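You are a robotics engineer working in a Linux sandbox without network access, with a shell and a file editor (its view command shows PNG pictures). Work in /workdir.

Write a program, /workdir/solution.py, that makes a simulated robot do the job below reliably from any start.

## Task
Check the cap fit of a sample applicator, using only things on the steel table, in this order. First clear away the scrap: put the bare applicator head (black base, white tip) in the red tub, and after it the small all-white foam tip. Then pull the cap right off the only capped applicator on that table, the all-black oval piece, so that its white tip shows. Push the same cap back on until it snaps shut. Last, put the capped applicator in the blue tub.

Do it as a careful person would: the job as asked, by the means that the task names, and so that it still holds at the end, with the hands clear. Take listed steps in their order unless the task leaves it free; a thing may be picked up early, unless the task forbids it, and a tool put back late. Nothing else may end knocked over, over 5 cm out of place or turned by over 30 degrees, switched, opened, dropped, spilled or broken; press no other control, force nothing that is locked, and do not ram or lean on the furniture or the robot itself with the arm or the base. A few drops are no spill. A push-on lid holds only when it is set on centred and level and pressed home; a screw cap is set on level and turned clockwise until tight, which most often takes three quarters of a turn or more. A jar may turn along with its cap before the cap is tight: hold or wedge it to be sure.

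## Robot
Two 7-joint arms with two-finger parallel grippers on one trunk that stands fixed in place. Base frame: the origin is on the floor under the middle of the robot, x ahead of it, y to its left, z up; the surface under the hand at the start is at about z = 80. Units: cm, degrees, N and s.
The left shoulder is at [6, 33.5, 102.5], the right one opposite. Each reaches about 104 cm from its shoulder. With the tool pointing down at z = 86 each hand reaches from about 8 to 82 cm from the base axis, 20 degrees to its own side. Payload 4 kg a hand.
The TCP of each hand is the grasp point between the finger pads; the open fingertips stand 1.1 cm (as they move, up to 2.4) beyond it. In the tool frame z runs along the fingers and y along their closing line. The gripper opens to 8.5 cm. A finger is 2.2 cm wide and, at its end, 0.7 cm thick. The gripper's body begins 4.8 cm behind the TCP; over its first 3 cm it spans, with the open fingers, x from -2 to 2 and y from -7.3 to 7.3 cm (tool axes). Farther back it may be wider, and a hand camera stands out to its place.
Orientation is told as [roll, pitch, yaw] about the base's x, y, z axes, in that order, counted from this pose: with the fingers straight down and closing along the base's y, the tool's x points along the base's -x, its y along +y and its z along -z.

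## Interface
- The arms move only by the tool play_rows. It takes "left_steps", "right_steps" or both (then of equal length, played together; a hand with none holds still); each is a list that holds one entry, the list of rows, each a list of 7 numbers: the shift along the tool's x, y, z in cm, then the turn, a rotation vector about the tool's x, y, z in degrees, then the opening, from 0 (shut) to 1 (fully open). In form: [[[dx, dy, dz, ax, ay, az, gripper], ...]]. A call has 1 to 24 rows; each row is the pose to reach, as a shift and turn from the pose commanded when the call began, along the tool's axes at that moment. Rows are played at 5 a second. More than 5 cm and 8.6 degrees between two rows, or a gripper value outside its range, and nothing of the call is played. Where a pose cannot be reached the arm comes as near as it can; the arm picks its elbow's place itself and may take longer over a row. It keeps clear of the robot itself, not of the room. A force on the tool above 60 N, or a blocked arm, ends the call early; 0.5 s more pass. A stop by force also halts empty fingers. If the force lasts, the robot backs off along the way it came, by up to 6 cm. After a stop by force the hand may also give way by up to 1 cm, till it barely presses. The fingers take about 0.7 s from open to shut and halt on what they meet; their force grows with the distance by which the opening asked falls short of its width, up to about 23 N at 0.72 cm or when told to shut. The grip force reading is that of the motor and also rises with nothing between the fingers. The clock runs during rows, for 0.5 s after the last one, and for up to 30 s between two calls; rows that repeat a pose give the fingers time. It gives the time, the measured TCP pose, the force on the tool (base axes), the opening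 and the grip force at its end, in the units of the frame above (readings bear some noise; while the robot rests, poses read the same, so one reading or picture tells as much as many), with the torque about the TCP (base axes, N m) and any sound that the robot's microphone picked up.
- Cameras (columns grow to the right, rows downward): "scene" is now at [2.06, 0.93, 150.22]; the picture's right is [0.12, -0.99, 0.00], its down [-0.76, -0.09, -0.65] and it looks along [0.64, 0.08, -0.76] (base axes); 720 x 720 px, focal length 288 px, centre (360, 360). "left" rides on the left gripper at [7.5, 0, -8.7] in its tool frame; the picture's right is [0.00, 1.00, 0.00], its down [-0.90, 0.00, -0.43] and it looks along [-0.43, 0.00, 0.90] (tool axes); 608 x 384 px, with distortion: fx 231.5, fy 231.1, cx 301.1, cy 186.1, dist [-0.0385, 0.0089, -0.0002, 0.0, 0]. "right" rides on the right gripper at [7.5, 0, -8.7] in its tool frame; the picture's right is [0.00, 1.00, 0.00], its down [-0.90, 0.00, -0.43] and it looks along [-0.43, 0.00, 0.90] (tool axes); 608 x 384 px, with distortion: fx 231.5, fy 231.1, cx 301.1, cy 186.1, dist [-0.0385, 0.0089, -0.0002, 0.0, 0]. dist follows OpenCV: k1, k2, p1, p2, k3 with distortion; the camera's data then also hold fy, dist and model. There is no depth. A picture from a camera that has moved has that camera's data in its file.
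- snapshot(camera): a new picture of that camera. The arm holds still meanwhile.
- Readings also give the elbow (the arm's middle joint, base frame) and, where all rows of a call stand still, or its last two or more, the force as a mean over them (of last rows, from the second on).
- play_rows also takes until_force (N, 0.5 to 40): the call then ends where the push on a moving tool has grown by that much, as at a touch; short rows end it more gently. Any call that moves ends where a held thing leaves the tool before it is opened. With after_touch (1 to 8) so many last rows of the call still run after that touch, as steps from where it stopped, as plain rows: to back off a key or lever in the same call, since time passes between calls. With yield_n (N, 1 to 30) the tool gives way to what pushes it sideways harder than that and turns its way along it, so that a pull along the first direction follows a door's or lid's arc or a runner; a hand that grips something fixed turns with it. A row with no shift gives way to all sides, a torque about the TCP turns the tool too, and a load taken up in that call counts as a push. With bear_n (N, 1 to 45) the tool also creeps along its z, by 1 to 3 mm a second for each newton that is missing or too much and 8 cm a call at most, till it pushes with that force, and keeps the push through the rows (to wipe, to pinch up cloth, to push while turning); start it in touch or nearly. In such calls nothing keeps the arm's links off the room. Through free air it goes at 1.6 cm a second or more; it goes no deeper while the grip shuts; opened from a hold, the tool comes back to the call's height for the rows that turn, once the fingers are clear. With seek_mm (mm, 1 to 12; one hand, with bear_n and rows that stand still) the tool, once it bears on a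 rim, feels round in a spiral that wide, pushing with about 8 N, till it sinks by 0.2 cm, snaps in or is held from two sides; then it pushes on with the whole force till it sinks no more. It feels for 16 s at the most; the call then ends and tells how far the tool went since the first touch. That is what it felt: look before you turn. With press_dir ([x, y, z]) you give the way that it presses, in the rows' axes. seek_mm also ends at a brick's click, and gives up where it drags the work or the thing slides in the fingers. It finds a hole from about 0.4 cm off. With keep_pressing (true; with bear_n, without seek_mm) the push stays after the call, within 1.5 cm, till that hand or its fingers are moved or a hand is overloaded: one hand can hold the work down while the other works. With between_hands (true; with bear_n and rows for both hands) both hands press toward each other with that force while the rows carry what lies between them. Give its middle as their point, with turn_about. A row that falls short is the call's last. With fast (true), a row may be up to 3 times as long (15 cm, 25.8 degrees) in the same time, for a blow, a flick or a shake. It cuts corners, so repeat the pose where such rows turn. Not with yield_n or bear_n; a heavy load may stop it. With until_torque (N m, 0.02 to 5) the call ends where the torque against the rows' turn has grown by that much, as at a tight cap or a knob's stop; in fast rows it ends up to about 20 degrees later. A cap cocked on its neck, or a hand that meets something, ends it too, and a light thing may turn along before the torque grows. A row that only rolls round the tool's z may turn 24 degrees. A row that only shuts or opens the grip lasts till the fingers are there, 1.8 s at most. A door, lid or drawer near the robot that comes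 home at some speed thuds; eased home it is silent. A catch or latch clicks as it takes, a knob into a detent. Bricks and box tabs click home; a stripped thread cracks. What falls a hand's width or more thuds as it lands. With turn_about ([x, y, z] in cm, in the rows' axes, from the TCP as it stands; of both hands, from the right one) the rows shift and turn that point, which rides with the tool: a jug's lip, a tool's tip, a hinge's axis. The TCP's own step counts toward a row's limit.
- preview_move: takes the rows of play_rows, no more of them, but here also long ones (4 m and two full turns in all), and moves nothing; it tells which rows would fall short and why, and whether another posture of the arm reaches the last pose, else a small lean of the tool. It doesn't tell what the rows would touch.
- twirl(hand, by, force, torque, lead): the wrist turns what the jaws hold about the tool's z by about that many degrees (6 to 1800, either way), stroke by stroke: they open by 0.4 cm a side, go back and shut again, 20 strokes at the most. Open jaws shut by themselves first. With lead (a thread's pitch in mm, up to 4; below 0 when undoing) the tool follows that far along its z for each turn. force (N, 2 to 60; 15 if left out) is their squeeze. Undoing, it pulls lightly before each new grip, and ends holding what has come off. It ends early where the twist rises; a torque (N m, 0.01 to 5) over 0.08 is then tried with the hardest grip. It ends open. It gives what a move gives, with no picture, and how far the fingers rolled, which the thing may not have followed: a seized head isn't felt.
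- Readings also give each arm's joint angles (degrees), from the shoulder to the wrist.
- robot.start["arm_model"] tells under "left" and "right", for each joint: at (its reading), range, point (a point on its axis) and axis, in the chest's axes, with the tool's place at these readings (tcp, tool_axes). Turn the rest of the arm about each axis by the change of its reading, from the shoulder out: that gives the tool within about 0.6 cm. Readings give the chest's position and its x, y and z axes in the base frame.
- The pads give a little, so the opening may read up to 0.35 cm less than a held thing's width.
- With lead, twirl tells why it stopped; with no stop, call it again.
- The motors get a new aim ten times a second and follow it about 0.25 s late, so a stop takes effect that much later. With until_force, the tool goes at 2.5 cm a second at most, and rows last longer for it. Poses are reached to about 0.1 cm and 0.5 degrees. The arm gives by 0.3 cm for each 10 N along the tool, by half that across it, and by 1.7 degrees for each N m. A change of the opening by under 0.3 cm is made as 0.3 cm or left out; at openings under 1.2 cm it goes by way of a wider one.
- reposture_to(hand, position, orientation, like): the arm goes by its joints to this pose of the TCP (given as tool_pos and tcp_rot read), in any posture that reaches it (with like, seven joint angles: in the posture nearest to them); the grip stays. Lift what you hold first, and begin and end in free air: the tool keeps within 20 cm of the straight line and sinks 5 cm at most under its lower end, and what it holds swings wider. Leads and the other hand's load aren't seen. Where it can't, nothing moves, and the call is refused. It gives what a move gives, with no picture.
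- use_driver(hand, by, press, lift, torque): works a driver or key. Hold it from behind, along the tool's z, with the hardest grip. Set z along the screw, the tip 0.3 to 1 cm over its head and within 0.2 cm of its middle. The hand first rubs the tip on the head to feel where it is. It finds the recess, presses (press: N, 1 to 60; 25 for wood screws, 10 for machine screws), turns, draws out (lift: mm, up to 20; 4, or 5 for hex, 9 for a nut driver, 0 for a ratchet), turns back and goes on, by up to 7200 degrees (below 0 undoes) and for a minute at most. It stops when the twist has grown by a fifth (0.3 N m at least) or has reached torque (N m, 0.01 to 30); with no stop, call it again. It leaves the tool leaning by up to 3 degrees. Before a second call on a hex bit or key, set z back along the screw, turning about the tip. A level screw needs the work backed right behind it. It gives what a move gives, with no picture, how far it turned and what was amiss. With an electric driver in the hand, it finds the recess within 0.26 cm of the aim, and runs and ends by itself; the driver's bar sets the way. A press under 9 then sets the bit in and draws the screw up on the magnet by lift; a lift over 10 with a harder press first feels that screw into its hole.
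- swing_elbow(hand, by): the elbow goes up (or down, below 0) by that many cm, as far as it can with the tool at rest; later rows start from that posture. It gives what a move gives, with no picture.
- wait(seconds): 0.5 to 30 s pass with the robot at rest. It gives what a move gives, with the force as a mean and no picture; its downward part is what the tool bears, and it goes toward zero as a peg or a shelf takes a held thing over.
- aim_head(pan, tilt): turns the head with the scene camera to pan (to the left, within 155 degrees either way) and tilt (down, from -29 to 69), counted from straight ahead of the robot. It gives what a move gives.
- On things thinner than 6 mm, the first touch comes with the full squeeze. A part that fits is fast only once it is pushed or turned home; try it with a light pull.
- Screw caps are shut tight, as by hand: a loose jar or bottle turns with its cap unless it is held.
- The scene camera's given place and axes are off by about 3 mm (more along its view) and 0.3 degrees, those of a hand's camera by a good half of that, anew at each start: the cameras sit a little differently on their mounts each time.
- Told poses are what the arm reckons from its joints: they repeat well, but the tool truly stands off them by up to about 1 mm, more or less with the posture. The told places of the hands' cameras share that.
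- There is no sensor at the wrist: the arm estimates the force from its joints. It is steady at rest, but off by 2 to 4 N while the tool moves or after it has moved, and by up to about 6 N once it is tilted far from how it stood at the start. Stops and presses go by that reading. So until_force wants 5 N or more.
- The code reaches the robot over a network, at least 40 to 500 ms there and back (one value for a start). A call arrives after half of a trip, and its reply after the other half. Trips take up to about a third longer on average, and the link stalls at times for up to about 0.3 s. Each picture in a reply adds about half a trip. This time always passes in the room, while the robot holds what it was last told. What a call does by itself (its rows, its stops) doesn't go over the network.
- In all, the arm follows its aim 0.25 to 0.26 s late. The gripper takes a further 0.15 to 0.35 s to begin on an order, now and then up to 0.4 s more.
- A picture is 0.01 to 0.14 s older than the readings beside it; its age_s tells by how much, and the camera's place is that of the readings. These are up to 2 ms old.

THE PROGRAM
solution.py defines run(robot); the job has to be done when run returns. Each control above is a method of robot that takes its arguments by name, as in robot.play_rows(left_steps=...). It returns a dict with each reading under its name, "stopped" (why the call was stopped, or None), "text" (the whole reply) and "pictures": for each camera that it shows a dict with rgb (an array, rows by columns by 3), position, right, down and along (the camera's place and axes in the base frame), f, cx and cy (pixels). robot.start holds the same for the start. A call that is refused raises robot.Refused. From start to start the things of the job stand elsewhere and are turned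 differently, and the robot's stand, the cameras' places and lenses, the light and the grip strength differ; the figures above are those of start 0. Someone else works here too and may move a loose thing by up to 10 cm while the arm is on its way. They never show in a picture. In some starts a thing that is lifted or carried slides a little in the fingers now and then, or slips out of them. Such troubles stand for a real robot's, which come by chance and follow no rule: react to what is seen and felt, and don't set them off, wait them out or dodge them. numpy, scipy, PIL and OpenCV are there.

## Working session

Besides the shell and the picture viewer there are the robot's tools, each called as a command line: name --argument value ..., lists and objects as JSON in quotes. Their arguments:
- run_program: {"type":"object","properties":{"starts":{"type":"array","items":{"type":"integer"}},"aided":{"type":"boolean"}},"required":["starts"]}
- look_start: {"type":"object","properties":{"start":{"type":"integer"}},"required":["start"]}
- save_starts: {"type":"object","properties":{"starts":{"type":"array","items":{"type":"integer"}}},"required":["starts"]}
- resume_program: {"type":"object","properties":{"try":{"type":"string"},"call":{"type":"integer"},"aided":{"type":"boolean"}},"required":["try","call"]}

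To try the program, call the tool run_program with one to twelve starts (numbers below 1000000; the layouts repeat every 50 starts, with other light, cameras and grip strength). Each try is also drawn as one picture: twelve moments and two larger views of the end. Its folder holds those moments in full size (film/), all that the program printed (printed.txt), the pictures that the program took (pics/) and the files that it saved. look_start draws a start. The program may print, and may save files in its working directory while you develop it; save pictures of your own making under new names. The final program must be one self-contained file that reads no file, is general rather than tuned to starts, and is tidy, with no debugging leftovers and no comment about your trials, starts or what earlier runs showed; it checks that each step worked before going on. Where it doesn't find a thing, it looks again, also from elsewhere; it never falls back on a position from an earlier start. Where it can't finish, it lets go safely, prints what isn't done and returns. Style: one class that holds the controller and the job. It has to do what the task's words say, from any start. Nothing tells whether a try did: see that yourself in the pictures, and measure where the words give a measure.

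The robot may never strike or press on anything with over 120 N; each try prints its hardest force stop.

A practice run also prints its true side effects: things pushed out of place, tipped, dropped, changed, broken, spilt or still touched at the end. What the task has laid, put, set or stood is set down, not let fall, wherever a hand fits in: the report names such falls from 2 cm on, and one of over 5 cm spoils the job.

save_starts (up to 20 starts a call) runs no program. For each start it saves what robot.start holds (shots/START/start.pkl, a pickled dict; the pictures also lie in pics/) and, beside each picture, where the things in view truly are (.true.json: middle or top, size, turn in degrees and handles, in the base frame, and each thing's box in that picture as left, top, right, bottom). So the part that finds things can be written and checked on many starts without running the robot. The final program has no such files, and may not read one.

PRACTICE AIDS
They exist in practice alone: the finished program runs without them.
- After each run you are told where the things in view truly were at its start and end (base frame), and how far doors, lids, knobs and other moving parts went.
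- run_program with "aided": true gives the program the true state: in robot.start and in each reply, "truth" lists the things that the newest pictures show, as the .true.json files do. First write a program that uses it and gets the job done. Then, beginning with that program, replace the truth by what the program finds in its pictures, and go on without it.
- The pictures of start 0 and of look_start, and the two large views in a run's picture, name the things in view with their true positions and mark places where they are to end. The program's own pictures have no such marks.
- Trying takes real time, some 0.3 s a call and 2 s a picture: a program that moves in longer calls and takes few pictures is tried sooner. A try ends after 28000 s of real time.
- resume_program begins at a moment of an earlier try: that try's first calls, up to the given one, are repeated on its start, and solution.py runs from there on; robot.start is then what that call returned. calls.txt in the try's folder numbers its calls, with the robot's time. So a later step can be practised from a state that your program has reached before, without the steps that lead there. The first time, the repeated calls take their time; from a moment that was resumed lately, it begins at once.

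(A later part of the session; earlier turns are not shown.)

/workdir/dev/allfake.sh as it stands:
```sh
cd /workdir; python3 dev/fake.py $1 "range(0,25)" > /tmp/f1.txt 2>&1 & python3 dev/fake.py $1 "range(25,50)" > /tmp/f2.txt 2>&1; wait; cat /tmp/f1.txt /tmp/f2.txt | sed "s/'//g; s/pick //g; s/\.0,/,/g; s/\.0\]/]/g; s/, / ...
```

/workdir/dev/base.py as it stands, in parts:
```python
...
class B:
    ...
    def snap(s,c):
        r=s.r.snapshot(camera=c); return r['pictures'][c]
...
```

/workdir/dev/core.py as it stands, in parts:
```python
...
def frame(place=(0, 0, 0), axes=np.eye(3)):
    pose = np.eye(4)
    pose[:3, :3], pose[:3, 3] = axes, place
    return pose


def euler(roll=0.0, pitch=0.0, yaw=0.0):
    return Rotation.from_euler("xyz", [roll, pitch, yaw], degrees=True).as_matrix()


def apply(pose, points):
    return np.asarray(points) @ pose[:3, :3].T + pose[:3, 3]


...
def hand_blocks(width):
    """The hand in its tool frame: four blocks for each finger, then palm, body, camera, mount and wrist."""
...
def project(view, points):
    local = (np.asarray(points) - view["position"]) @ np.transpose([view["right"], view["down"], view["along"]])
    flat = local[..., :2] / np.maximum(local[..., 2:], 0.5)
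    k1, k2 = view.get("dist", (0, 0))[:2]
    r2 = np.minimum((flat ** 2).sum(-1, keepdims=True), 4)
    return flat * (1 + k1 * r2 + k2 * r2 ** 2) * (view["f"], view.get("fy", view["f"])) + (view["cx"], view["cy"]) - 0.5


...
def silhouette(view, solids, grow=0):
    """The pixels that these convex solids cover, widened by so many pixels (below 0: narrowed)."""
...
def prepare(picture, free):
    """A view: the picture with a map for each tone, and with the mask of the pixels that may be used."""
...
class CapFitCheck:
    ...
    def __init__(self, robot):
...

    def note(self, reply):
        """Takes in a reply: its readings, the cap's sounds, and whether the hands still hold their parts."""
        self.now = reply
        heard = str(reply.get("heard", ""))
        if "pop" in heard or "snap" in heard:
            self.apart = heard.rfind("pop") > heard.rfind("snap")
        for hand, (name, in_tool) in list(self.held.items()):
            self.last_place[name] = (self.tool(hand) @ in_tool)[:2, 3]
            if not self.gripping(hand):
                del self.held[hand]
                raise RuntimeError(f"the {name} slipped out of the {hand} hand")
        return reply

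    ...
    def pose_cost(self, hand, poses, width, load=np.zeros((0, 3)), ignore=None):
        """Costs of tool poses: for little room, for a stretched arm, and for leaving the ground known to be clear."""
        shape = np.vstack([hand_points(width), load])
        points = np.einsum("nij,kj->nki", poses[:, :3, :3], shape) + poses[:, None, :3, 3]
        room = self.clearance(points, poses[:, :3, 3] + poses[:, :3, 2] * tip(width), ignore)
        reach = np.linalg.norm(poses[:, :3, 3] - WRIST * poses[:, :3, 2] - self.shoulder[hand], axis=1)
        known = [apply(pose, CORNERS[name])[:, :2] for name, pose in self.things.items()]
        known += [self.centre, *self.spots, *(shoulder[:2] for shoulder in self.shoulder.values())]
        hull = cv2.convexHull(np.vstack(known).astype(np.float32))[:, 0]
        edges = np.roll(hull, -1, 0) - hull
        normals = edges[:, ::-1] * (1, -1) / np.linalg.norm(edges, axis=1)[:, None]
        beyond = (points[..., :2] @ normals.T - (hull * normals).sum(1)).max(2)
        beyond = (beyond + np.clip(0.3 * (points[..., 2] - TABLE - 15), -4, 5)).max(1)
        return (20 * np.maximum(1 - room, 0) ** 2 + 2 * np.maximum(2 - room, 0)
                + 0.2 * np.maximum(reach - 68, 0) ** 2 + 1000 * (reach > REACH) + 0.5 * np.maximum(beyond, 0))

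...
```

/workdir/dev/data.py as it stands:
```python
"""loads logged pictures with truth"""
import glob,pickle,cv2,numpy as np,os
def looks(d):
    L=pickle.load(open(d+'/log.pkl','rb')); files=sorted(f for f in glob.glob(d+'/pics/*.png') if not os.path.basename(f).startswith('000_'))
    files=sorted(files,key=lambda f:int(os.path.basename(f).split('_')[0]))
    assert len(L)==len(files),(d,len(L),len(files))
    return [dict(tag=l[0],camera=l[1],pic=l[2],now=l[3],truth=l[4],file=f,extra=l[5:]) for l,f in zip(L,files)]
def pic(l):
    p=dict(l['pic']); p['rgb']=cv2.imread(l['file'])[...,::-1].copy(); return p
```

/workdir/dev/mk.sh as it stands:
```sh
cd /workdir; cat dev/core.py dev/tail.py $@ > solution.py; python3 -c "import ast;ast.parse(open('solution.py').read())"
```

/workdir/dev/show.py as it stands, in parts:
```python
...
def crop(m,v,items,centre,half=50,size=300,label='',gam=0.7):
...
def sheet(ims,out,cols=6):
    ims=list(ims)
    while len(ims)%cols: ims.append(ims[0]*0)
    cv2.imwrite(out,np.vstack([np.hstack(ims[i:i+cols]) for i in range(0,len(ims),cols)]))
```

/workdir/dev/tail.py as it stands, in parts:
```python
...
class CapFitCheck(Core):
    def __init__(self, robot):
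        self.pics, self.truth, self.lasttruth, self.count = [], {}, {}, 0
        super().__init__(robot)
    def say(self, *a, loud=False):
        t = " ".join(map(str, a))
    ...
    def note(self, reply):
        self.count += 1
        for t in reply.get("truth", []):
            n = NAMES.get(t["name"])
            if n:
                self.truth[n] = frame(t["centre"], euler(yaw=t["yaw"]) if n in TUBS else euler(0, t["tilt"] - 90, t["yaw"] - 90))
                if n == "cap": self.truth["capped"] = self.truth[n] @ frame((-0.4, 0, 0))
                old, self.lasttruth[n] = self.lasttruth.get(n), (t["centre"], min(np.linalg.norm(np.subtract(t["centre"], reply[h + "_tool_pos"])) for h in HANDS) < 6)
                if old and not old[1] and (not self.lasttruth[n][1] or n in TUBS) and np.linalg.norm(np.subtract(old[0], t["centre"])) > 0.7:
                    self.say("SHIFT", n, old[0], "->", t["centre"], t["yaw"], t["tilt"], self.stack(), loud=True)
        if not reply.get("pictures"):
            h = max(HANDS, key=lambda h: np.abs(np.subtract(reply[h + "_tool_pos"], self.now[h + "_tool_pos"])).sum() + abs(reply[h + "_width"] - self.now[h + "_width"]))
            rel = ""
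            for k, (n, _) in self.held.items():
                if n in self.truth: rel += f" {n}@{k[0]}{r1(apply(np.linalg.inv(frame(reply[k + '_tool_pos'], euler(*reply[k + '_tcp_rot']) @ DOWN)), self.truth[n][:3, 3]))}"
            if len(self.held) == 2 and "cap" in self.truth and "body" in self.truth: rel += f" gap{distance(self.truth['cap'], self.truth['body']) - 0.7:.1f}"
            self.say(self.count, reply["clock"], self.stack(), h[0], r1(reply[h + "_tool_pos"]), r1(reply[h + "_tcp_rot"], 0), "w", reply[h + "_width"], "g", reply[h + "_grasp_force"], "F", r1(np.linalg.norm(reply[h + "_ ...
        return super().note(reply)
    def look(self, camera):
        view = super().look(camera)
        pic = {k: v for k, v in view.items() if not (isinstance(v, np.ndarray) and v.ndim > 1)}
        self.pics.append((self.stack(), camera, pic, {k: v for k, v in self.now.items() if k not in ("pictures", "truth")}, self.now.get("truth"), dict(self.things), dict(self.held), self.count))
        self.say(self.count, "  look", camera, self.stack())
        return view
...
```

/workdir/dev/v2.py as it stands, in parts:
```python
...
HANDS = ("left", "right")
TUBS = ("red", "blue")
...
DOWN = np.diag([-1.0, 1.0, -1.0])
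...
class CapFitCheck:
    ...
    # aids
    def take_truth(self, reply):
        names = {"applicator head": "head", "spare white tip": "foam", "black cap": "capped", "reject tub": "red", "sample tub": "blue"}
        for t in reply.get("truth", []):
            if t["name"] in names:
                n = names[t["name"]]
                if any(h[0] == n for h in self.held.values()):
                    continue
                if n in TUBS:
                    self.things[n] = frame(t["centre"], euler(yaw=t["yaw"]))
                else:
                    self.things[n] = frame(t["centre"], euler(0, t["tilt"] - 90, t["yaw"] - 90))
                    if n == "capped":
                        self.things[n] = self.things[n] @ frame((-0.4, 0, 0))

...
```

```bash
cd /workdir && python3 - <<'E'
s=open('dev/core.py').read()
s=s.replace('''        beyond = (beyond + np.clip(0.3''','''        beyond = np.minimum(beyond, np.linalg.norm(points[..., :2] - self.shoulder[hand][:2], axis=-1) - 42)
        beyond = (beyond + np.clip(0.3''')
open('dev/core.py','w').write(s)
E
sh dev/mk.sh; export OMP_NUM_THREADS=1; time sh dev/allfake.sh dev/core.py | sed 's/rows//; s/lamp: /L/g; s/bottle: /B/g; s/jl: /J/; s/{}//' | cut -c1-170
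```

```text
0 12s  314 {L7.6,B6.4,J9.5} r 17 r 17 r 18 r 18 work [57,-2,8] -60 1 
1 15s  333 {L11.3,B13,J6.6} r 12 r 12 r 19 r 19 work [62,-6,8] -45 1 
2 11s  317 {L11.5,B10.9,J13.8} r 23 r 22 r 28 r 27 work [67,-3,8] -45 1 
3 13s  308 {L5.3,B14.6,J16.4} r 19 r 19 r 26 r 26 work [62,-6,8] -60 1 
4 11s  344 {L3.7,B6.7,J11.1} r 14 r 14 r 24 r 23 work [67,4,8] -45 -1 {L(right,[83,17,89],[0,40,-150])}
5 16s  339 {L10.9,B4.7,J8.9} work [64,-10,8] -45 -1 
6 20s  300 {L3.6,B7.7,J15.8} r 14 r 14 work [43,-45,8] -75 1 {L(right,[75,-45,89],[0,20,-135])}
7 22s  268 {L9.2,B8.7,J16.2} work [43,-45,8] -75 -1 
8 16s  299 {L8,B4.3,J9.1} r 18 r 18 r 12 r 12 r 16 r 15 work [57,-5,8] -60 1 
9 8s  366 {L9.2,B7.8,J13.0} r 31 r 30 r 52 r 52 work [67,1,8] -45 -1 
10 13s  335 {L12.9,B7.7,J12.2} r 18 r 18 r 14 r 14 work [66,-2,8] -45 -1 r 13 r 12 
11 22s  310 {L3.4,B7.4,J14.3} work [51,-36,8] -45 -1 {L(right,[71,-42,89],[0,20,-180])}
12 13s  297 {L6.5,B11.7,J10.2} r 21 r 20 r 26 r 26 work [57,-1,8] -60 1 
13 8s  367 {L13,B5.9,J13.4} r 39 r 38 r 33 r 32 work [67,2,8] -45 -1 r 18 r 18 
14 24s  292 {L10.5,B4,J17.3} work [43,-45,8] -45 -1 {B(right,[60,-55,83],[0,10,-165])}
15 20s  288 {L8.9,B6.6,J15.3} work [52,-43,8] -60 -1 
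16 28s  314 {L10.9,B5.3,J12.0} r 16 r 16 r 12 r 12 work [58,3,8] -60 -1 
17 14s  329 {L9.1,B11.1,J16.1} r 22 r 21 r 17 r 17 r 15 r 13 work [62,-2,8] -60 -1 
18 10s  279 {L9.2,B6.5,J8.1} r 21 r 21 r 25 r 24 work [62,-6,8] -60 -1 
19 11s  338 {L4.6,B2.9,J16.0} r 16 r 16 work [62,-3,8] -60 -1 {B(right,[84,-13,84],[0,30,180])}
20 20s  299 {L3.9,B11.4,J9.1} r 12 r 13 r 12 work [57,-7,8] -60 1 {L(right,[69,10,89],[0,20,-105])}
21 19s  378 {L6.8,B5.5,J8.2} r 14 r 13 work [57,-7,8] -60 1 
22 13s  315 {L6.3,B11.1,J16.4} r 20 r 19 work [63,-8,8] -60 1 
23 8s  321 {L12.3,B8.9,J13.8} r 23 r 22 r 25 r 25 work [67,-3,8] -45 1 
24 11s  344 {L10,B5.7,J11.4} r 15 r 15 r 14 r 14 work [66,1,8] -45 -1 r 14 r 13 
25 21s  323 {L7.1,B11.6,J7.7} work [57,-10,8] -60 1 
26 10s  353 {L5,B6.8,J15.9} r 18 r 18 r 20 r 19 work [62,1,8] -60 -1 r 16 r 16 
27 13s  312 {L9.2,B10.5,J5.5} r 14 r 14 work [62,-2,8] -45 1 
28 15s  407 {L10.9,B3.7,J13.3} r 14 r 14 work [67,-5,8] -45 -1 {B(right,[85,-8,89],[0,40,180])}
29 12s  313 {L7.4,B4,J11.0} r 12 r 12 r 22 r 21 work [58,-3,8] -60 1 
30 14s  309 {L8.2,B11.2,J14.6} r 12 r 12 r 20 r 20 work [62,-2,8] -60 1 r 12 
31 19s  266 {L6,B4.8,J10.8} work [51,-36,8] -60 -1 
32 13s  330 {L8.3,B10,J16.0} r 17 r 16 r 23 r 22 work [62,-6,8] -60 1 
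33 24s  302 {L10.4,B4.3,J12.3} work [43,-45,8] -45 -1 
34 20s  277 {L7.8,B4.1,J16.4} work [43,-45,8] -75 -1 
35 15s  333 {L7,B3.5,J10.0} r 18 r 17 work [58,-8,8] -60 1 {B(right,[81,6,86],[0,40,-120])}
36 12s  357 {L12.9,B5.8,J6.1} r 12 work [62,-6,8] -45 1 
37 10s  309 {L6.3,B11.9,J16.4} r 20 r 20 r 26 r 26 work [62,-2,8] -60 1 
38 16s  314 {L6.5,B12.8,J8.1} r 15 r 15 r 17 r 17 work [57,-6,8] -60 1 
39 14s  345 {L12.9,B5.9,J11.9} work [66,-2,8] -45 -1 
40 11s  328 {L5.5,B10.9,J16.7} r 26 r 25 r 28 r 28 work [62,-2,8] -60 1 
41 15s  348 {L4.4,B10,J6.5} r 17 r 16 work [62,-7,8] -45 1 
42 12s  320 {L7.3,B4.8,J9.7} r 19 r 18 r 19 r 18 work [57,-2,8] -60 1 
43 18s  285 {L6.1,B9.3,J18.0} work [52,-43,8] -60 -1 
44 20s  272 {L5.8,B3.9,J14.0} work [51,-36,8] -45 -1 {B(right,[55,-60,83],[0,0,-75])}
45 13s  331 {L6.7,B13.2,J16.4} r 15 r 14 work [62,-6,8] -60 1 
46 21s  297 {L10.1,B4.4,J13.6} work [51,-36,8] -45 -1 
47 11s  293 {L7.6,B6.6,J10.2} r 16 r 16 work [57,-1,8] -60 1 
48 8s  359 {L4.5,B12.8,J13.1} r 29 r 29 r 36 r 36 work [67,1,8] -45 -1 
49 12s  326 {L10.9,B5.1,J8.2} work [63,-8,8] -45 1 r 13 r 13 
real	6m18.301s
user	12m20.969s
sys	0m0.567s
```

run_program --starts '[0,6,16,28]' --aided true

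```text
start 0: the program crashed; ended at 7 s after 4 calls; force stops 0; side effects: none; picture: runs/012_start0/film.png
truly, at the start (base frame, cm): applicator head middle [57.0, 9.8, 80.7], turned 0.0 degrees; reject tub middle [81.6, 12.8, 82.5], turned 57.0 degrees; spare white tip middle [63.0, 3.0, 80.6], turned 0.0 degrees; capped applicator middle [57.0, -10.2, 80.9], turned 0.0 degrees; sample tub middle [73.4, -13.9, 82.5], turned 38.0 degrees; black cap middle [57.0, -10.9, 80.9], turned 0.0 degrees
truly, at the end (base frame, cm): applicator head middle [57.0, 9.8, 80.7], turned 0.0 degrees; reject tub middle [81.6, 12.8, 82.5], turned 57.0 degrees; spare white tip middle [63.0, 3.0, 80.6], turned 0.0 degrees; capped applicator middle [57.0, -10.2, 80.9], turned 0.0 degrees; sample tub middle [73.4, -13.9, 82.5], turned 38.0 degrees; empty tray middle [65.6, -58.0, 80.7], turned -90.0 degrees; black cap middle [57.0, -10.9, 80.9], turned 0.0 degrees
calls 4 pics 0 cpu 1 apart False seam []
Traceback (most recent call last):
  File "solution.py", line 983, in run
    CapFitCheck(robot).run()
    ~~~~~~~~~~~~~~~~~~~~~~^^
  File "solution.py", line 1049, in run
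    try: super().run()
         ~~~~~~~~~~~^^
  File "solution.py", line 972, in run
    trouble = self.attempt(step)
  File "solution.py", line 1047, in attempt
    return super().attempt(logged, tries)
           ~~~~~~~~~~~~~~~^^^^^^^^^^^^^^^
  File "solution.py", line 960, in attempt
    return step()
  File "solution.py", line 1044, in logged
    try: return step()
                ~~~~^^
  File "solution.py", line 690, in survey
    view = self.scene_view()
  File "solution.py", line 686, in scene_view
    return self.look("scene")
           ~~~~~~~~~^^^^^^^^^
  File "solution.py", line 1021, in look
    view = super().look(camera)
  File "solution.py", line 626, in look
    picture = self.note(self.robot.snapshot(camera=camera))["pictures"][camera]
              ~~~~~~~~~^^^^^^^^^^^^^^^^^^^^^^^^^^^^^^^^^^^^
  File "solution.py", line 1009, in note
    old, self.lasttruth[n] = self.lasttruth.get(n), (t["centre"], min(np.linalg.norm(np.subtract(t["centre"], reply[h + "_tool_pos"])) for h in HANDS) < 6)
                                                                  ~~~^^^^^^^^^^^^^^^^^^^^^^^^^^^^^^^^^^^^^^^^^^^^^^^^^^^^^^^^^^^^^^^^^^^^^^^^^^^^^^^^^
  File "solution.py", line 1009, in <genexpr>
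    old, self.lasttruth[n] = self.lasttruth.get(n), (t["centre"], min(np.linalg.norm(np.subtract(t["centre"], reply[h + "_tool_pos"])) for h in HANDS) < 6)
                                                                                                              ~~~~~^^^^^^^^^^^^^^^^^
KeyError: 'left_tool_pos'

start 6: the program crashed; ended at 7 s after 4 calls; force stops 0; side effects: none; picture: runs/012_start6/film.png
truly, at the start (base frame, cm): applicator head middle [54.3, -33.4, 80.7], turned -45.0 degrees; reject tub middle [72.9, -47.6, 82.5], turned -117.0 degrees; spare white tip middle [53.7, -42.4, 80.6], turned -45.0 degrees; capped applicator middle [40.2, -47.5, 80.9], turned -45.0 degrees; sample tub middle [38.1, -66.1, 82.5], turned -68.0 degrees; black cap middle [39.7, -48.0, 80.9], turned -45.0 degrees; spray bottle trigger middle [67.4, -66.4, 102.5], turned to -0.0 degrees (shut 0.0, open 20.0)
truly, at the end (base frame, cm): applicator head middle [54.3, -33.4, 80.7], turned -45.0 degrees; reject tub middle [72.9, -47.6, 82.5], turned -117.0 degrees; spare white tip middle [53.7, -42.4, 80.6], turned -45.0 degrees; capped applicator middle [40.2, -47.5, 80.9], turned -45.0 degrees; sample tub middle [38.1, -66.1, 82.5], turned -68.0 degrees; black cap middle [39.7, -48.0, 80.9], turned -45.0 degrees; empty tray middle [12.4, -87.4, 80.7], turned -135.0 degrees; spray bottle middle [64.8, -69.0, 93.5], turned -135.0 degrees; ink pad middle [48.1, -90.5, 80.8], turned -45.0 degrees
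truly, parts that move: spray bottle trigger turns from 0 (shut) to 20 (open) degrees: -0 at the start, -0 to -0 on the way, -0 at the end
calls 4 pics 0 cpu 0 apart False seam []
Traceback (most recent call last):
  File "solution.py", line 983, in run
    CapFitCheck(robot).run()
    ~~~~~~~~~~~~~~~~~~~~~~^^
  File "solution.py", line 1049, in run
    try: super().run()
         ~~~~~~~~~~~^^
  File "solution.py", line 972, in run
    trouble = self.attempt(step)
  File "solution.py", line 1047, in attempt
    return super().attempt(logged, tries)
           ~~~~~~~~~~~~~~~^^^^^^^^^^^^^^^
  File "solution.py", line 960, in attempt
    return step()
  File "solution.py", line 1044, in logged
    try: return step()
                ~~~~^^
  File "solution.py", line 690, in survey
    view = self.scene_view()
  File "solution.py", line 686, in scene_view
    return self.look("scene")
           ~~~~~~~~~^^^^^^^^^
  File "solution.py", line 1021, in look
    view = super().look(camera)
  File "solution.py", line 626, in look
    picture = self.note(self.robot.snapshot(camera=camera))["pictures"][camera]
              ~~~~~~~~~^^^^^^^^^^^^^^^^^^^^^^^^^^^^^^^^^^^^
  File "solution.py", line 1009, in note
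    old, self.lasttruth[n] = self.lasttruth.get(n), (t["centre"], min(np.linalg.norm(np.subtract(t["centre"], reply[h + "_tool_pos"])) for h in HANDS) < 6)
                                                                  ~~~^^^^^^^^^^^^^^^^^^^^^^^^^^^^^^^^^^^^^^^^^^^^^^^^^^^^^^^^^^^^^^^^^^^^^^^^^^^^^^^^^
  File "solution.py", line 1009, in <genexpr>
    old, self.lasttruth[n] = self.lasttruth.get(n), (t["centre"], min(np.linalg.norm(np.subtract(t["centre"], reply[h + "_tool_pos"])) for h in HANDS) < 6)
                                                                                                              ~~~~~^^^^^^^^^^^^^^^^^
KeyError: 'left_tool_pos'

start 16: the program crashed; ended at 7 s after 4 calls; force stops 0; side effects: none; picture: runs/012_start16/film.png
truly, at the start (base frame, cm): applicator head middle [57.0, 4.8, 80.7], turned 0.0 degrees; reject tub middle [51.9, -5.9, 82.5], turned 176.0 degrees; spare white tip middle [63.0, -2.0, 80.6], turned 0.0 degrees; capped applicator middle [57.0, -15.2, 80.9], turned 0.0 degrees; sample tub middle [75.3, -24.6, 82.5], turned -158.0 degrees; black cap middle [57.0, -15.9, 80.9], turned 0.0 degrees
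truly, at the end (base frame, cm): applicator head middle [57.0, 4.8, 80.7], turned 0.0 degrees; reject tub middle [51.9, -5.9, 82.5], turned 176.0 degrees; spare white tip middle [63.0, -2.0, 80.6], turned 0.0 degrees; capped applicator middle [57.0, -15.2, 80.9], turned 0.0 degrees; sample tub middle [75.3, -24.6, 82.5], turned -158.0 degrees; empty tray middle [65.6, -63.0, 80.7], turned -90.0 degrees
calls 4 pics 0 cpu 1 apart False seam []
Traceback (most recent call last):
  File "solution.py", line 983, in run
    CapFitCheck(robot).run()
    ~~~~~~~~~~~~~~~~~~~~~~^^
  File "solution.py", line 1049, in run
    try: super().run()
         ~~~~~~~~~~~^^
  File "solution.py", line 972, in run
    trouble = self.attempt(step)
  File "solution.py", line 1047, in attempt
    return super().attempt(logged, tries)
           ~~~~~~~~~~~~~~~^^^^^^^^^^^^^^^
  File "solution.py", line 960, in attempt
    return step()
  File "solution.py", line 1044, in logged
    try: return step()
                ~~~~^^
  File "solution.py", line 690, in survey
    view = self.scene_view()
  File "solution.py", line 686, in scene_view
    return self.look("scene")
           ~~~~~~~~~^^^^^^^^^
  File "solution.py", line 1021, in look
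    view = super().look(camera)
  File "solution.py", line 626, in look
    picture = self.note(self.robot.snapshot(camera=camera))["pictures"][camera]
              ~~~~~~~~~^^^^^^^^^^^^^^^^^^^^^^^^^^^^^^^^^^^^
  File "solution.py", line 1009, in note
    old, self.lasttruth[n] = self.lasttruth.get(n), (t["centre"], min(np.linalg.norm(np.subtract(t["centre"], reply[h + "_tool_pos"])) for h in HANDS) < 6)
                                                                  ~~~^^^^^^^^^^^^^^^^^^^^^^^^^^^^^^^^^^^^^^^^^^^^^^^^^^^^^^^^^^^^^^^^^^^^^^^^^^^^^^^^^
  File "solution.py", line 1009, in <genexpr>
    old, self.lasttruth[n] = self.lasttruth.get(n), (t["centre"], min(np.linalg.norm(np.subtract(t["centre"], reply[h + "_tool_pos"])) for h in HANDS) < 6)
                                                                                                              ~~~~~^^^^^^^^^^^^^^^^^
KeyError: 'left_tool_pos'

start 28: the program crashed; ended at 7 s after 4 calls; force stops 0; side effects: none; picture: runs/012_start28/film.png
truly, at the start (base frame, cm): applicator head middle [62.0, 4.8, 80.7], turned 0.0 degrees; reject tub middle [83.6, -5.7, 82.5], turned -93.0 degrees; spare white tip middle [68.0, -2.0, 80.6], turned 0.0 degrees; capped applicator middle [62.0, -15.2, 80.9], turned 0.0 degrees; sample tub middle [70.8, -21.3, 82.5], turned -89.0 degrees; black cap middle [62.0, -15.9, 80.9], turned 0.0 degrees
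truly, at the end (base frame, cm): applicator head middle [62.0, 4.8, 80.7], turned 0.0 degrees; reject tub middle [83.6, -5.7, 82.5], turned -93.0 degrees; spare white tip middle [68.0, -2.0, 80.6], turned 0.0 degrees; capped applicator middle [62.0, -15.2, 80.9], turned 0.0 degrees; sample tub middle [70.8, -21.3, 82.5], turned -89.0 degrees; empty tray middle [70.6, -63.0, 80.7], turned -90.0 degrees
calls 4 pics 0 cpu 1 apart False seam []
Traceback (most recent call last):
  File "solution.py", line 983, in run
    CapFitCheck(robot).run()
    ~~~~~~~~~~~~~~~~~~~~~~^^
  File "solution.py", line 1049, in run
    try: super().run()
         ~~~~~~~~~~~^^
  File "solution.py", line 972, in run
    trouble = self.attempt(step)
  File "solution.py", line 1047, in attempt
    return super().attempt(logged, tries)
           ~~~~~~~~~~~~~~~^^^^^^^^^^^^^^^
  File "solution.py", line 960, in attempt
    return step()
  File "solution.py", line 1044, in logged
    try: return step()
                ~~~~^^
  File "solution.py", line 690, in survey
    view = self.scene_view()
  File "solution.py", line 686, in scene_view
    return self.look("scene")
           ~~~~~~~~~^^^^^^^^^
  File "solution.py", line 1021, in look
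    view = super().look(camera)
  File "solution.py", line 626, in look
    picture = self.note(self.robot.snapshot(camera=camera))["pictures"][camera]
              ~~~~~~~~~^^^^^^^^^^^^^^^^^^^^^^^^^^^^^^^^^^^^
  File "solution.py", line 1009, in note
    old, self.lasttruth[n] = self.lasttruth.get(n), (t["centre"], min(np.linalg.norm(np.subtract(t["centre"], reply[h + "_tool_pos"])) for h in HANDS) < 6)
                                                                  ~~~^^^^^^^^^^^^^^^^^^^^^^^^^^^^^^^^^^^^^^^^^^^^^^^^^^^^^^^^^^^^^^^^^^^^^^^^^^^^^^^^^
  File "solution.py", line 1009, in <genexpr>
    old, self.lasttruth[n] = self.lasttruth.get(n), (t["centre"], min(np.linalg.norm(np.subtract(t["centre"], reply[h + "_tool_pos"])) for h in HANDS) < 6)
                                                                                                              ~~~~~^^^^^^^^^^^^^^^^^
KeyError: 'left_tool_pos'
```

```bash
cd /workdir && python3 - <<'E'
s=open('dev/core.py').read()
s=s.replace('self.note(self.robot.snapshot(camera=camera))["pictures"][camera]','self.robot.snapshot(camera=camera)["pictures"][camera]')
open('dev/core.py','w').write(s)
s=open('dev/tail.py').read()
s=s.replace('''        super().__init__(robot)
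''','''        snap = robot.snapshot
        def snapshot(**k):
            self.snap = snap(**k); self.count += 1; self.take_truth(dict(self.now, truth=self.snap.get("truth", [])))
            return self.snap
        robot.snapshot = snapshot
        super().__init__(robot)
''',1)
s=s.replace('''    def note(self, reply):
        self.count += 1
''','''    def take_truth(self, reply):
''')
s=s.replace('''        if not reply.get("pictures"):
''','''    def note(self, reply):
        self.count += 1
        self.take_truth(reply)
        if True:
''')
s=s.replace('self.now.get("truth"), dict','self.snap.get("truth"), dict')
open('dev/tail.py','w').write(s)
E
sh dev/mk.sh; wc dev/core.py
```

```text
  983  6267 50444 dev/core.py
```

run_program --starts '[0]' --aided true

```text
start 0: the program ran to its end; ended at 398 s after 209 calls; force stops 0; side effects: heap piece/cap is still touched; picture: runs/013_start0/film.png
truly, at the start (base frame, cm): applicator head middle [57.0, 9.8, 80.7], turned 0.0 degrees; reject tub middle [81.6, 12.8, 82.5], turned 57.0 degrees; spare white tip middle [63.0, 3.0, 80.6], turned 0.0 degrees; capped applicator middle [57.0, -10.2, 80.9], turned 0.0 degrees; sample tub middle [73.4, -13.9, 82.5], turned 38.0 degrees; black cap middle [57.0, -10.9, 80.9], turned 0.0 degrees
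truly, at the end (base frame, cm): applicator head middle [81.8, 9.2, 81.1], turned 135.0 degrees; reject tub middle [81.6, 12.8, 82.5], turned 57.0 degrees; spare white tip middle [84.3, 14.3, 81.0], turned -31.0 degrees; capped applicator middle [52.8, -11.2, 81.2], turned 13.0 degrees; sample tub middle [73.4, -13.9, 82.5], turned 38.0 degrees; black cap middle [41.0, -43.9, 107.1], turned -89.0 degrees; empty tray middle [65.6, -58.0, 80.7], turned -90.0 degrees
truly, parts that move: inspection lamp switch slides from 0 (shut) to 2 (open) mm: -0 at the start, -0 to -0 on the way, -0 at the end; spray bottle trigger turns from 0 (shut) to 20 (open) degrees: -0 at the start, -0 to -0 on the way, -0 at the end
104.4 TROUBLE the body does not show in the left hand #57
108.9 TROUBLE the body does not show in the left hand #61
108.9 TROUBLE the body does not show in the left hand #62
108.9 TROUBLE the body does not show in the left hand #63
108.9 TROUBLE the body does not show in the left hand #64
Stopped: the body does not show in the left hand. Not done: pulling the cap off and snapping it back on; putting the applicator in the blue tub.
129.0      sight body None ratings [0.29, 0.2, 0.12] err None #71
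132.2      sight body None ratings [0.13, 0.07, 0.02] err None #73
151.6      sight body None ratings [0.12, 0.09, 0.02] err None #80
154.7      sight body None ratings [0.09, 0.03, 0.02] err None #82
159.2      sight body None ratings [0.23, 0.2, 0.18] err None #84
163.3      sight red ([79.9, 10.3, 82.5], -125, 'up', [0.0, 0.0, 1.0]) ratings [0.46, 0.09, 0.0] err 3.06 #86
163.3      sight body None ratings [0.21, 0.11, 0.07] err None #86
167.7      sight body None ratings [0.22, 0.12, 0.1] err None #88
172.3      sight body None ratings [0.12, 0.11, 0.08] err None #90
176.5      sight body None ratings [0.36, 0.11, 0.11] err None #92
181.6      sight body None ratings [0.12, 0.0, 0.0] err None #94
181.6 TROUBLE the body is nowhere to be seen #94
239.0 TROUBLE the cap finds no place to be set down #123
289.8 TROUBLE the cap finds no place to be set down #151
340.5 TROUBLE the cap finds no place to be set down #179
392.5 TROUBLE the cap finds no place to be set down #207
calls 209 pics 31 cpu 52 apart True seam [2.29]
```

```bash
cd /workdir && sed -n '1,200p' runs/013_start0/trace.txt | cut -c1-210 | awk 'NR<=22 || (NR>=58 && NR<=92)'; grep -n '^1[01][0-9] ' runs/013_start0/trace.txt | cut -c1-220 | tail -12; ls runs/013_start0/pics | tr '\n' ' ' | sed 's/[0-9]*_[a-z]*.json//g'
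```

```text
1 2.3 logged>survey>scene_view>park>travel l [40.1, 45.1, 107.0] [0.0, -0.0, 45.0] w 8.52 g 0.0 F 1.1   
2 4.6 logged>survey>scene_view>park>travel r [40.4, -44.0, 107.0] [0.0, 0.0, -45.0] w 8.52 g 0.1 F 1.6   
3 6.0 logged>survey>scene_view l [40.1, 45.0, 107.0] [0.0, 0.0, 45.0] w 8.52 g 0.0 F 3.1   
4   look scene logged>survey>scene_view
     sight red ([80.5, 13.0, 82.5], -122, 'up', [0.0, 0.0, 1.0]) ratings [0.91, 0.34, 0.0] err 1.16 #4
     sight blue ([72.2, -13.3, 82.5], -142, 'up', [0.0, 0.0, 1.0]) ratings [0.91, 0.09, 0.0] err 1.35 #4
     sight head ([56.5, 9.9, 80.7], -86, 'up', [-0.2, 0.0, 1.0]) ratings [0.81, 0.21, 0.0] err 0.53 #4
     sight capped ([56.3, -10.1, 80.9], -90, 'up', [0.0, 0.0, 1.0]) ratings [0.96, 0.27, 0.16] err 0.84 #4
     sight foam ([62.3, 3.2, 80.6], -96, 'up', [-0.1, 0.0, 1.0]) ratings [1.0, 0.01, 0.0] err 0.78 #4
5 12.9 logged>pick>approach>travel r [56.5, 10.8, 90.3] [-0.0, -0.0, -86.0] w 4.6 g 0.0 F 1.0   
6   look right logged>pick>approach>confirm>glance
     sight red None ratings [0.11, 0.0] err None #6
     sight blue None ratings [0.0] err None #6
     sight head ([57.0, 9.7, 80.7], -90, 'up', [-0.2, 0.0, 1.0]) ratings [0.97, 0.27, 0.04] err 0.12 #6
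7 14.8 logged>pick>approach>travel r [57.1, 10.7, 90.6] [-0.0, 0.0, -90.0] w 4.6 g 0.0 F 0.7   
8 18.8 logged>pick r [57.0, 10.7, 82.3] [-0.0, -0.0, -91.0] w 4.6 g 0.1 F 1.4   
9 20.7 logged>pick>grip r [57.0, 10.7, 82.4] [-0.0, 0.0, -91.0] w 3.08 g 22.6 F 1.3   
10 22.5 logged>pick>rise r [57.0, 10.7, 90.5] [-0.0, 0.0, -91.0] w 3.08 g 22.4 F 0.7  head@r[-0.9, 0.0, 1.6]  
11 25.5 logged>put>lower>travel r [75.9, 5.5, 90.5] [0.0, 40.0, -120.0] w 3.08 g 22.9 F 1.8  head@r[-0.9, -0.0, 1.8]  
12   look right logged>put>lower>confirm>glance
     sight blue None ratings [] err None #12
     sight red ([81.4, 12.4, 82.5], -123, 'up', [0.0, 0.0, 1.0]) ratings [0.84] err 0.39 #12
     sight blue ([73.2, -13.9, 82.5], -142, 'up', [0.0, 0.0, 1.0]) ratings [0.72, 0.72, 0.71] err 0.23 #36
     sight capped ([57.0, -10.6, 80.9], -91, 'up', [0.0, 0.0, 1.0]) ratings [0.97, 0.0, 0.0] err 0.09 #36
37 70.2 logged>pull_cap>pick>approach>travel r [57.0, -11.5, 90.5] [0.0, -0.0, -91.0] w 4.64 g 0.1 F 2.3   
38 71.6 logged>pull_cap>pick>approach r [57.0, -11.3, 85.5] [0.0, -0.0, -91.0] w 4.64 g 0.1 F 1.9   
39   look right logged>pull_cap>pick>approach
40 74.1 logged>pull_cap>pick r [57.0, -11.4, 82.3] [0.0, -0.0, -91.0] w 4.64 g 0.1 F 2.1   
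41 76.0 logged>pull_cap>pick>grip r [57.0, -11.4, 82.4] [0.0, -0.0, -91.0] w 3.08 g 23.1 F 2.1   
42 77.8 logged>pull_cap>pick>rise r [56.9, -11.5, 90.5] [0.0, -0.0, -91.0] w 3.08 g 23.1 F 1.5  capped@r[1.0, -0.1, 1.4]  
43 80.8 logged>pull_cap>take_base>meet>travel r [57.2, -5.2, 89.7] [26.0, 3.0, -60.0] w 3.08 g 22.5 F 1.7  capped@r[1.0, 0.0, 1.4]  
44 85.7 logged>pull_cap>take_base>meet>travel l [42.6, 35.8, 93.2] [22.0, 6.0, 147.0] w 3.52 g 0.0 F 1.3  capped@r[1.0, -0.0, 1.4]  
45 90.1 logged>pull_cap>take_base>meet>travel l [50.2, 8.3, 92.1] [86.0, 25.0, -151.0] w 3.52 g 0.0 F 3.0  capped@r[1.0, -0.0, 1.4]  
46   look right logged>pull_cap>take_base
     measure capped [0.04, -0.01, -0.07] yaw 0.0 match [0.84, 0.64] err [-0.14, -0.03, 0.11]
47 92.1 logged>pull_cap>take_base l [53.7, 2.1, 88.8] [87.0, 25.0, -152.0] w 3.52 g 0.0 F 3.8  capped@r[1.0, -0.0, 1.4]  
48 94.0 logged>pull_cap>take_base l [55.2, -0.3, 88.6] [86.0, 25.0, -152.0] w 3.52 g 0.2 F 1.6  capped@r[1.0, -0.0, 1.4]  
49 95.6 logged>pull_cap>take_base>grip l [55.2, -0.4, 88.6] [86.0, 25.0, -152.0] w 1.84 g 22.8 F 1.7  capped@r[1.0, -0.0, 1.4]  
50 97.4 logged>pull_cap>advance l [54.5, 1.0, 88.7] [86.0, 25.0, -152.0] w 1.84 g 22.5 F 1.3  cap@r[0.6, -0.1, 1.5] body@l[-0.0, 0.0, 3.9] gap1.5 pop 
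51 99.2 logged>pull_cap>advance l [52.2, 4.8, 88.9] [86.0, 25.0, -152.0] w 1.84 g 23.2 F 2.1  cap@r[0.6, -0.0, 1.4] body@l[-0.1, 0.1, 3.9] gap6.0  
52   look right logged>pull_cap
     measure body [-0.04, -0.07, -0.09] yaw -1.2 match [0.92, 0.61] err [-0.04, -0.01, 0.15]
53   look right logged>push_cap>line_up
     measure cap [0.03, 0.02, -0.06] yaw -0.0 match [0.79, 0.59] err [-0.17, -0.04, 0.16]
     measure body [0.01, -0.01, -0.04] yaw 0.0 match [0.92, 0.61] err [-0.05, -0.0, 0.19]
54 101.8 logged>push_cap>line_up l [53.2, 3.2, 88.9] [87.0, 26.0, -151.0] w 1.84 g 22.8 F 2.7  cap@r[0.6, -0.0, 1.5] body@l[-0.1, 0.0, 4.0] gap4.0  
55   look right logged>push_cap>line_up
     measure cap [-0.01, -0.01, 0.02] yaw -0.0 match [0.8, 0.59] err [-0.16, -0.04, 0.12]
     measure body [0.05, 0.01, -0.09] yaw -0.4 match [0.9, 0.68] err [-0.14, 0.03, 0.23]
56 104.4 logged>push_cap>line_up l [54.4, 0.6, 88.8] [87.0, 26.0, -150.0] w 1.84 g 22.7 F 1.5  cap@r[0.6, -0.0, 1.5] body@l[-0.1, 0.0, 4.0] gap1.2  
     gap 1.31
57   look right logged>push_cap>line_up
     measure cap [-0.07, 0.01, -0.32] yaw -0.0 match [0.61, 0.62] err [-0.08, -0.04, 0.45]
TROUBLE the body does not show in the left hand #57
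58 106.8 withdraw>advance l [50.0, 8.0, 89.2] [87.0, 26.0, -150.0] w 1.84 g 23.0 F 3.0  cap@r[0.6, -0.0, 1.4] body@l[-0.1, 0.0, 3.9] gap9.8  
59 107.8 withdraw>rise l [50.0, 7.9, 90.4] [87.0, 26.0, -150.0] w 1.84 g 23.1 F 3.7  cap@r[0.6, -0.0, 1.4] body@l[-0.0, 0.0, 3.9] gap9.9  
60 108.9 withdraw>rise r [56.9, -5.5, 90.5] [25.0, 3.0, -60.0] w 3.08 g 22.7 F 1.3  cap@r[0.6, -0.0, 1.4] body@l[-0.0, 0.0, 3.9] gap9.8  
173:108 212.7 logged>set_down>put>lower>rise r [56.0, -10.4, 90.5] [0.0, 0.0, -75.0] w 3.08 g 22.7 F 1.2  cap@r[0.5, -0.0, 0.8]  
174:109 214.3 logged>set_down>put>lower>travel r [56.0, -10.4, 90.5] [0.0, -0.0, -75.0] w 3.08 g 22.9 F 0.9  cap@r[0.5, -0.0, 0.8]  
175:110 215.3 logged>set_down>put>lower r [56.0, -10.4, 88.3] [0.0, -0.0, -75.0] w 3.08 g 23.0 F 1.7  cap@r[0.5, 0.0, 0.8]  
176:111 218.1 logged>set_down>put>lower r [56.1, -10.5, 84.2] [0.0, 0.0, -75.0] w 3.08 g 22.5 F 2.1  cap@r[0.5, -0.0, 0.6]  stopped in row 6 (right hand): the force on the tool changed by as muc
177:112 219.7 logged>set_down>put>lower>rise r [56.1, -10.6, 90.5] [-0.0, 0.0, -75.0] w 3.08 g 22.9 F 1.5  cap@r[0.6, -0.0, 0.5]  
178:113 221.3 logged>set_down>put>lower>travel r [56.0, -10.4, 90.5] [0.0, -0.0, -75.0] w 3.08 g 23.7 F 1.1  cap@r[0.5, -0.0, 0.5]  
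179:114 222.2 logged>set_down>put>lower r [56.1, -10.4, 88.2] [0.0, 0.0, -75.0] w 3.08 g 22.9 F 1.1  cap@r[0.5, -0.0, 0.5]  
180:115 225.1 logged>set_down>put>lower r [56.0, -10.5, 84.2] [0.0, -0.0, -75.0] w 3.08 g 22.7 F 1.0  cap@r[0.6, 0.0, 0.5]  stopped in row 6 (right hand): the force on the tool changed by as muc
181:116 226.7 logged>set_down>put>lower>rise r [56.0, -10.5, 90.5] [-0.0, -0.0, -75.0] w 3.08 g 23.2 F 1.2  cap@r[0.5, 0.0, 0.5]  
182:117 228.2 logged>set_down>put>lower>travel r [56.0, -10.5, 90.5] [0.0, -0.0, -75.0] w 3.08 g 22.5 F 1.5  cap@r[0.6, 0.0, 0.5]  
183:118 229.2 logged>set_down>put>lower r [56.1, -10.3, 88.2] [0.0, 0.0, -75.0] w 3.08 g 22.4 F 2.4  cap@r[0.6, -0.0, 0.5]  
184:119 232.0 logged>set_down>put>lower r [56.0, -10.4, 84.2] [0.0, 0.0, -75.0] w 3.04 g 22.9 F 3.1  cap@r[0.5, -0.0, 0.1]  stopped in row 6 (right hand): the force on the tool changed by as muc
 000_left.png  000_right.png  000_scene.png  005_scene.png  008_right.png  016_right.png  021_right.png  024_right.png  027_right.png  035_right.png  040_right.png  043_right.png  046_right.png  049_right.png  059_right.png  066_right.png  067_right.png  070_right.png  072_right.png  077_right.png  078_right.png  079_right.png  080_right.png  090_left.png  092_left.png  097_scene.png  101_left.png  103_left.png  105_left.png  108_left.png  110_left.png  113_left.png  115_left.png  118_left.png 
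```

View /workdir/runs/013_start0/film.png

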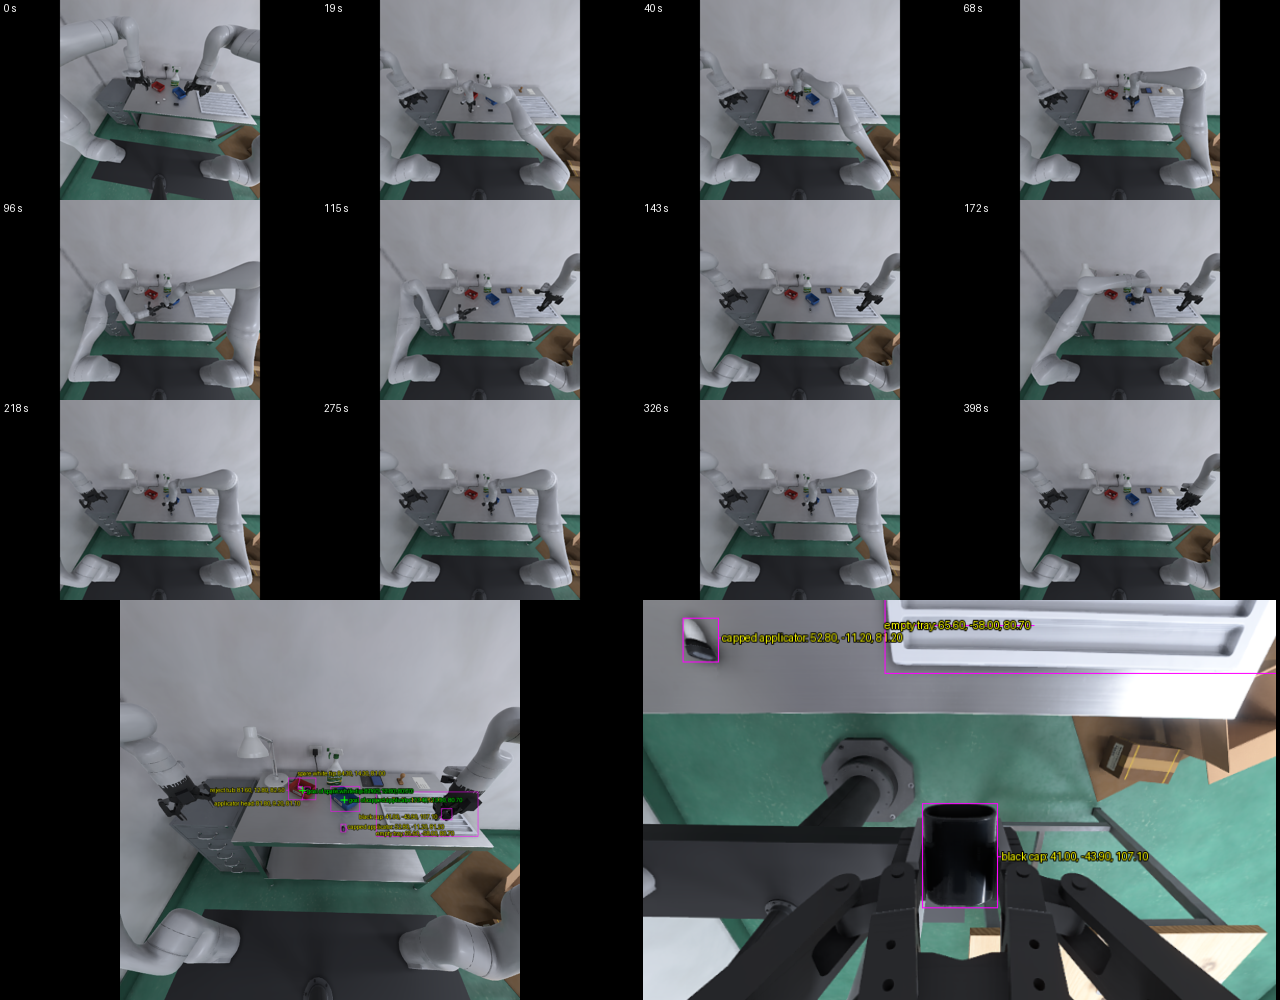

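```bash
cd /workdir && cat > dev/pv.py <<'E'
"""python3 dev/pv.py run count,count,... [half] [size] [cols]: crops of logged looks with the models at their believed poses"""
import sys; sys.path.insert(0,'/workdir/dev')
import data,show,core,pickle; from core import *
def mkview(l):
    p=data.pic(l); T={h:frame(l['now'][h+'_tool_pos'],euler(*l['now'][h+'_tcp_rot'])@DOWN) for h in HANDS}
    B=[apply(T[h],b) for h in HANDS for b in hand_blocks(l['now'][h+'_width'])[:9 if h==l['camera'] else None]]
    return prepare(p,1-silhouette(p,B,2)),T
NAMES = {"applicator head": "head", "spare white tip": "foam", "black cap": "cap", "capped applicator": "body", "reject tub": "red", "sample tub": "blue"}
def truth(l):
    out={}
    for t in l['truth'] or []:
        n=NAMES.get(t['name'])
        if n: out[n]=frame(t["centre"], euler(yaw=t["yaw"]) if n in TUBS else euler(0, t["tilt"] - 90, t["yaw"] - 90))
    return out
if __name__=='__main__':
    half,size,cols=([int(a) for a in sys.argv[3:]]+[110,380,4][len(sys.argv)-3:]); ims=[]
    for run,sel in zip(sys.argv[1].split('+'),sys.argv[2].split('+')):
      L=data.looks('/workdir/runs/'+run)
      for c in sel.split(','):
        c,_,name=c.partition(':')
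        l=[l for l in L if l['extra'][2]==int(c)][0]; v,T=mkview(l); things,held,_=l['extra']
        items=[(SHAPE[n],T[h]@it,(0,255,0)) for h,(n,it) in held.items()]
        centre=project(v,(truth(l).get(name) if name in truth(l) else things[name])[:3,3]) if name else (300,160)
        ims.append(show.crop(core,v,items,centre,half,size,run[9:]+' '+c,0.7))
    show.sheet(ims,'/workdir/view/a.png',min(cols,len(ims)))
E
python3 dev/pv.py 013_start0 46,52,55,57,61,71:body,73:body,82:body; grep -n -A3 '^6[5-9] \|^7[01] ' runs/013_start0/trace.txt | cut -c1-200 | head -14
```

```text
105:65 114.8 logged>set_down>park>travel r [40.5, -43.8, 107.0] [0.0, 0.0, -135.0] w 3.08 g 22.9 F 1.6  cap@r[0.5, -0.0, 1.4] body@l[-0.0, 0.0, 3.9] gap50.9  
106:66 122.5 logged>set_down>put>lower>travel l [56.0, -10.1, 90.5] [0.0, -0.0, -165.0] w 1.84 g 23.0 F 2.4  cap@r[0.6, -0.0, 1.5] body@l[-0.1, 0.0, 4.1] gap40.5  
107:67 123.5 logged>set_down>put>lower l [56.1, -10.3, 92.0] [-0.0, 0.0, -165.0] w 1.84 g 22.7 F 1.5  cap@r[0.6, -0.0, 1.5] body@l[-0.1, 0.0, 4.1] gap39.8  
108:68 126.5 logged>set_down>put>lower l [56.2, -10.2, 86.5] [-0.0, 0.0, -165.0] w 1.84 g 22.8 F 3.2  cap@r[0.6, -0.0, 1.5] body@l[-0.1, -0.0, 4.1] gap42.5  
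109:69 127.9 logged>set_down>put>release>grip l [56.2, -10.2, 86.5] [-0.0, 0.0, -165.0] w 2.64 g 0.1 F 3.2  cap@r[0.6, -0.0, 1.5]  
110:70 129.0 logged>set_down>put>rise l [56.1, -10.2, 90.5] [-0.0, 0.0, -165.0] w 2.64 g 0.1 F 3.8  cap@r[0.6, -0.0, 1.5]  
111:71   look left logged>set_down>put>glance
112-     sight blue None ratings [0.02, 0.0, 0.0] err None #71
113-     sight body None ratings [0.29, 0.2, 0.12] err None #71
114-72 132.2 logged>set_down>put>locate>travel l [51.7, -9.9, 96.4] [0.0, 15.0, -180.0] w 8.52 g 0.0 F 2.0  cap@r[0.6, -0.0, 1.5]  
```

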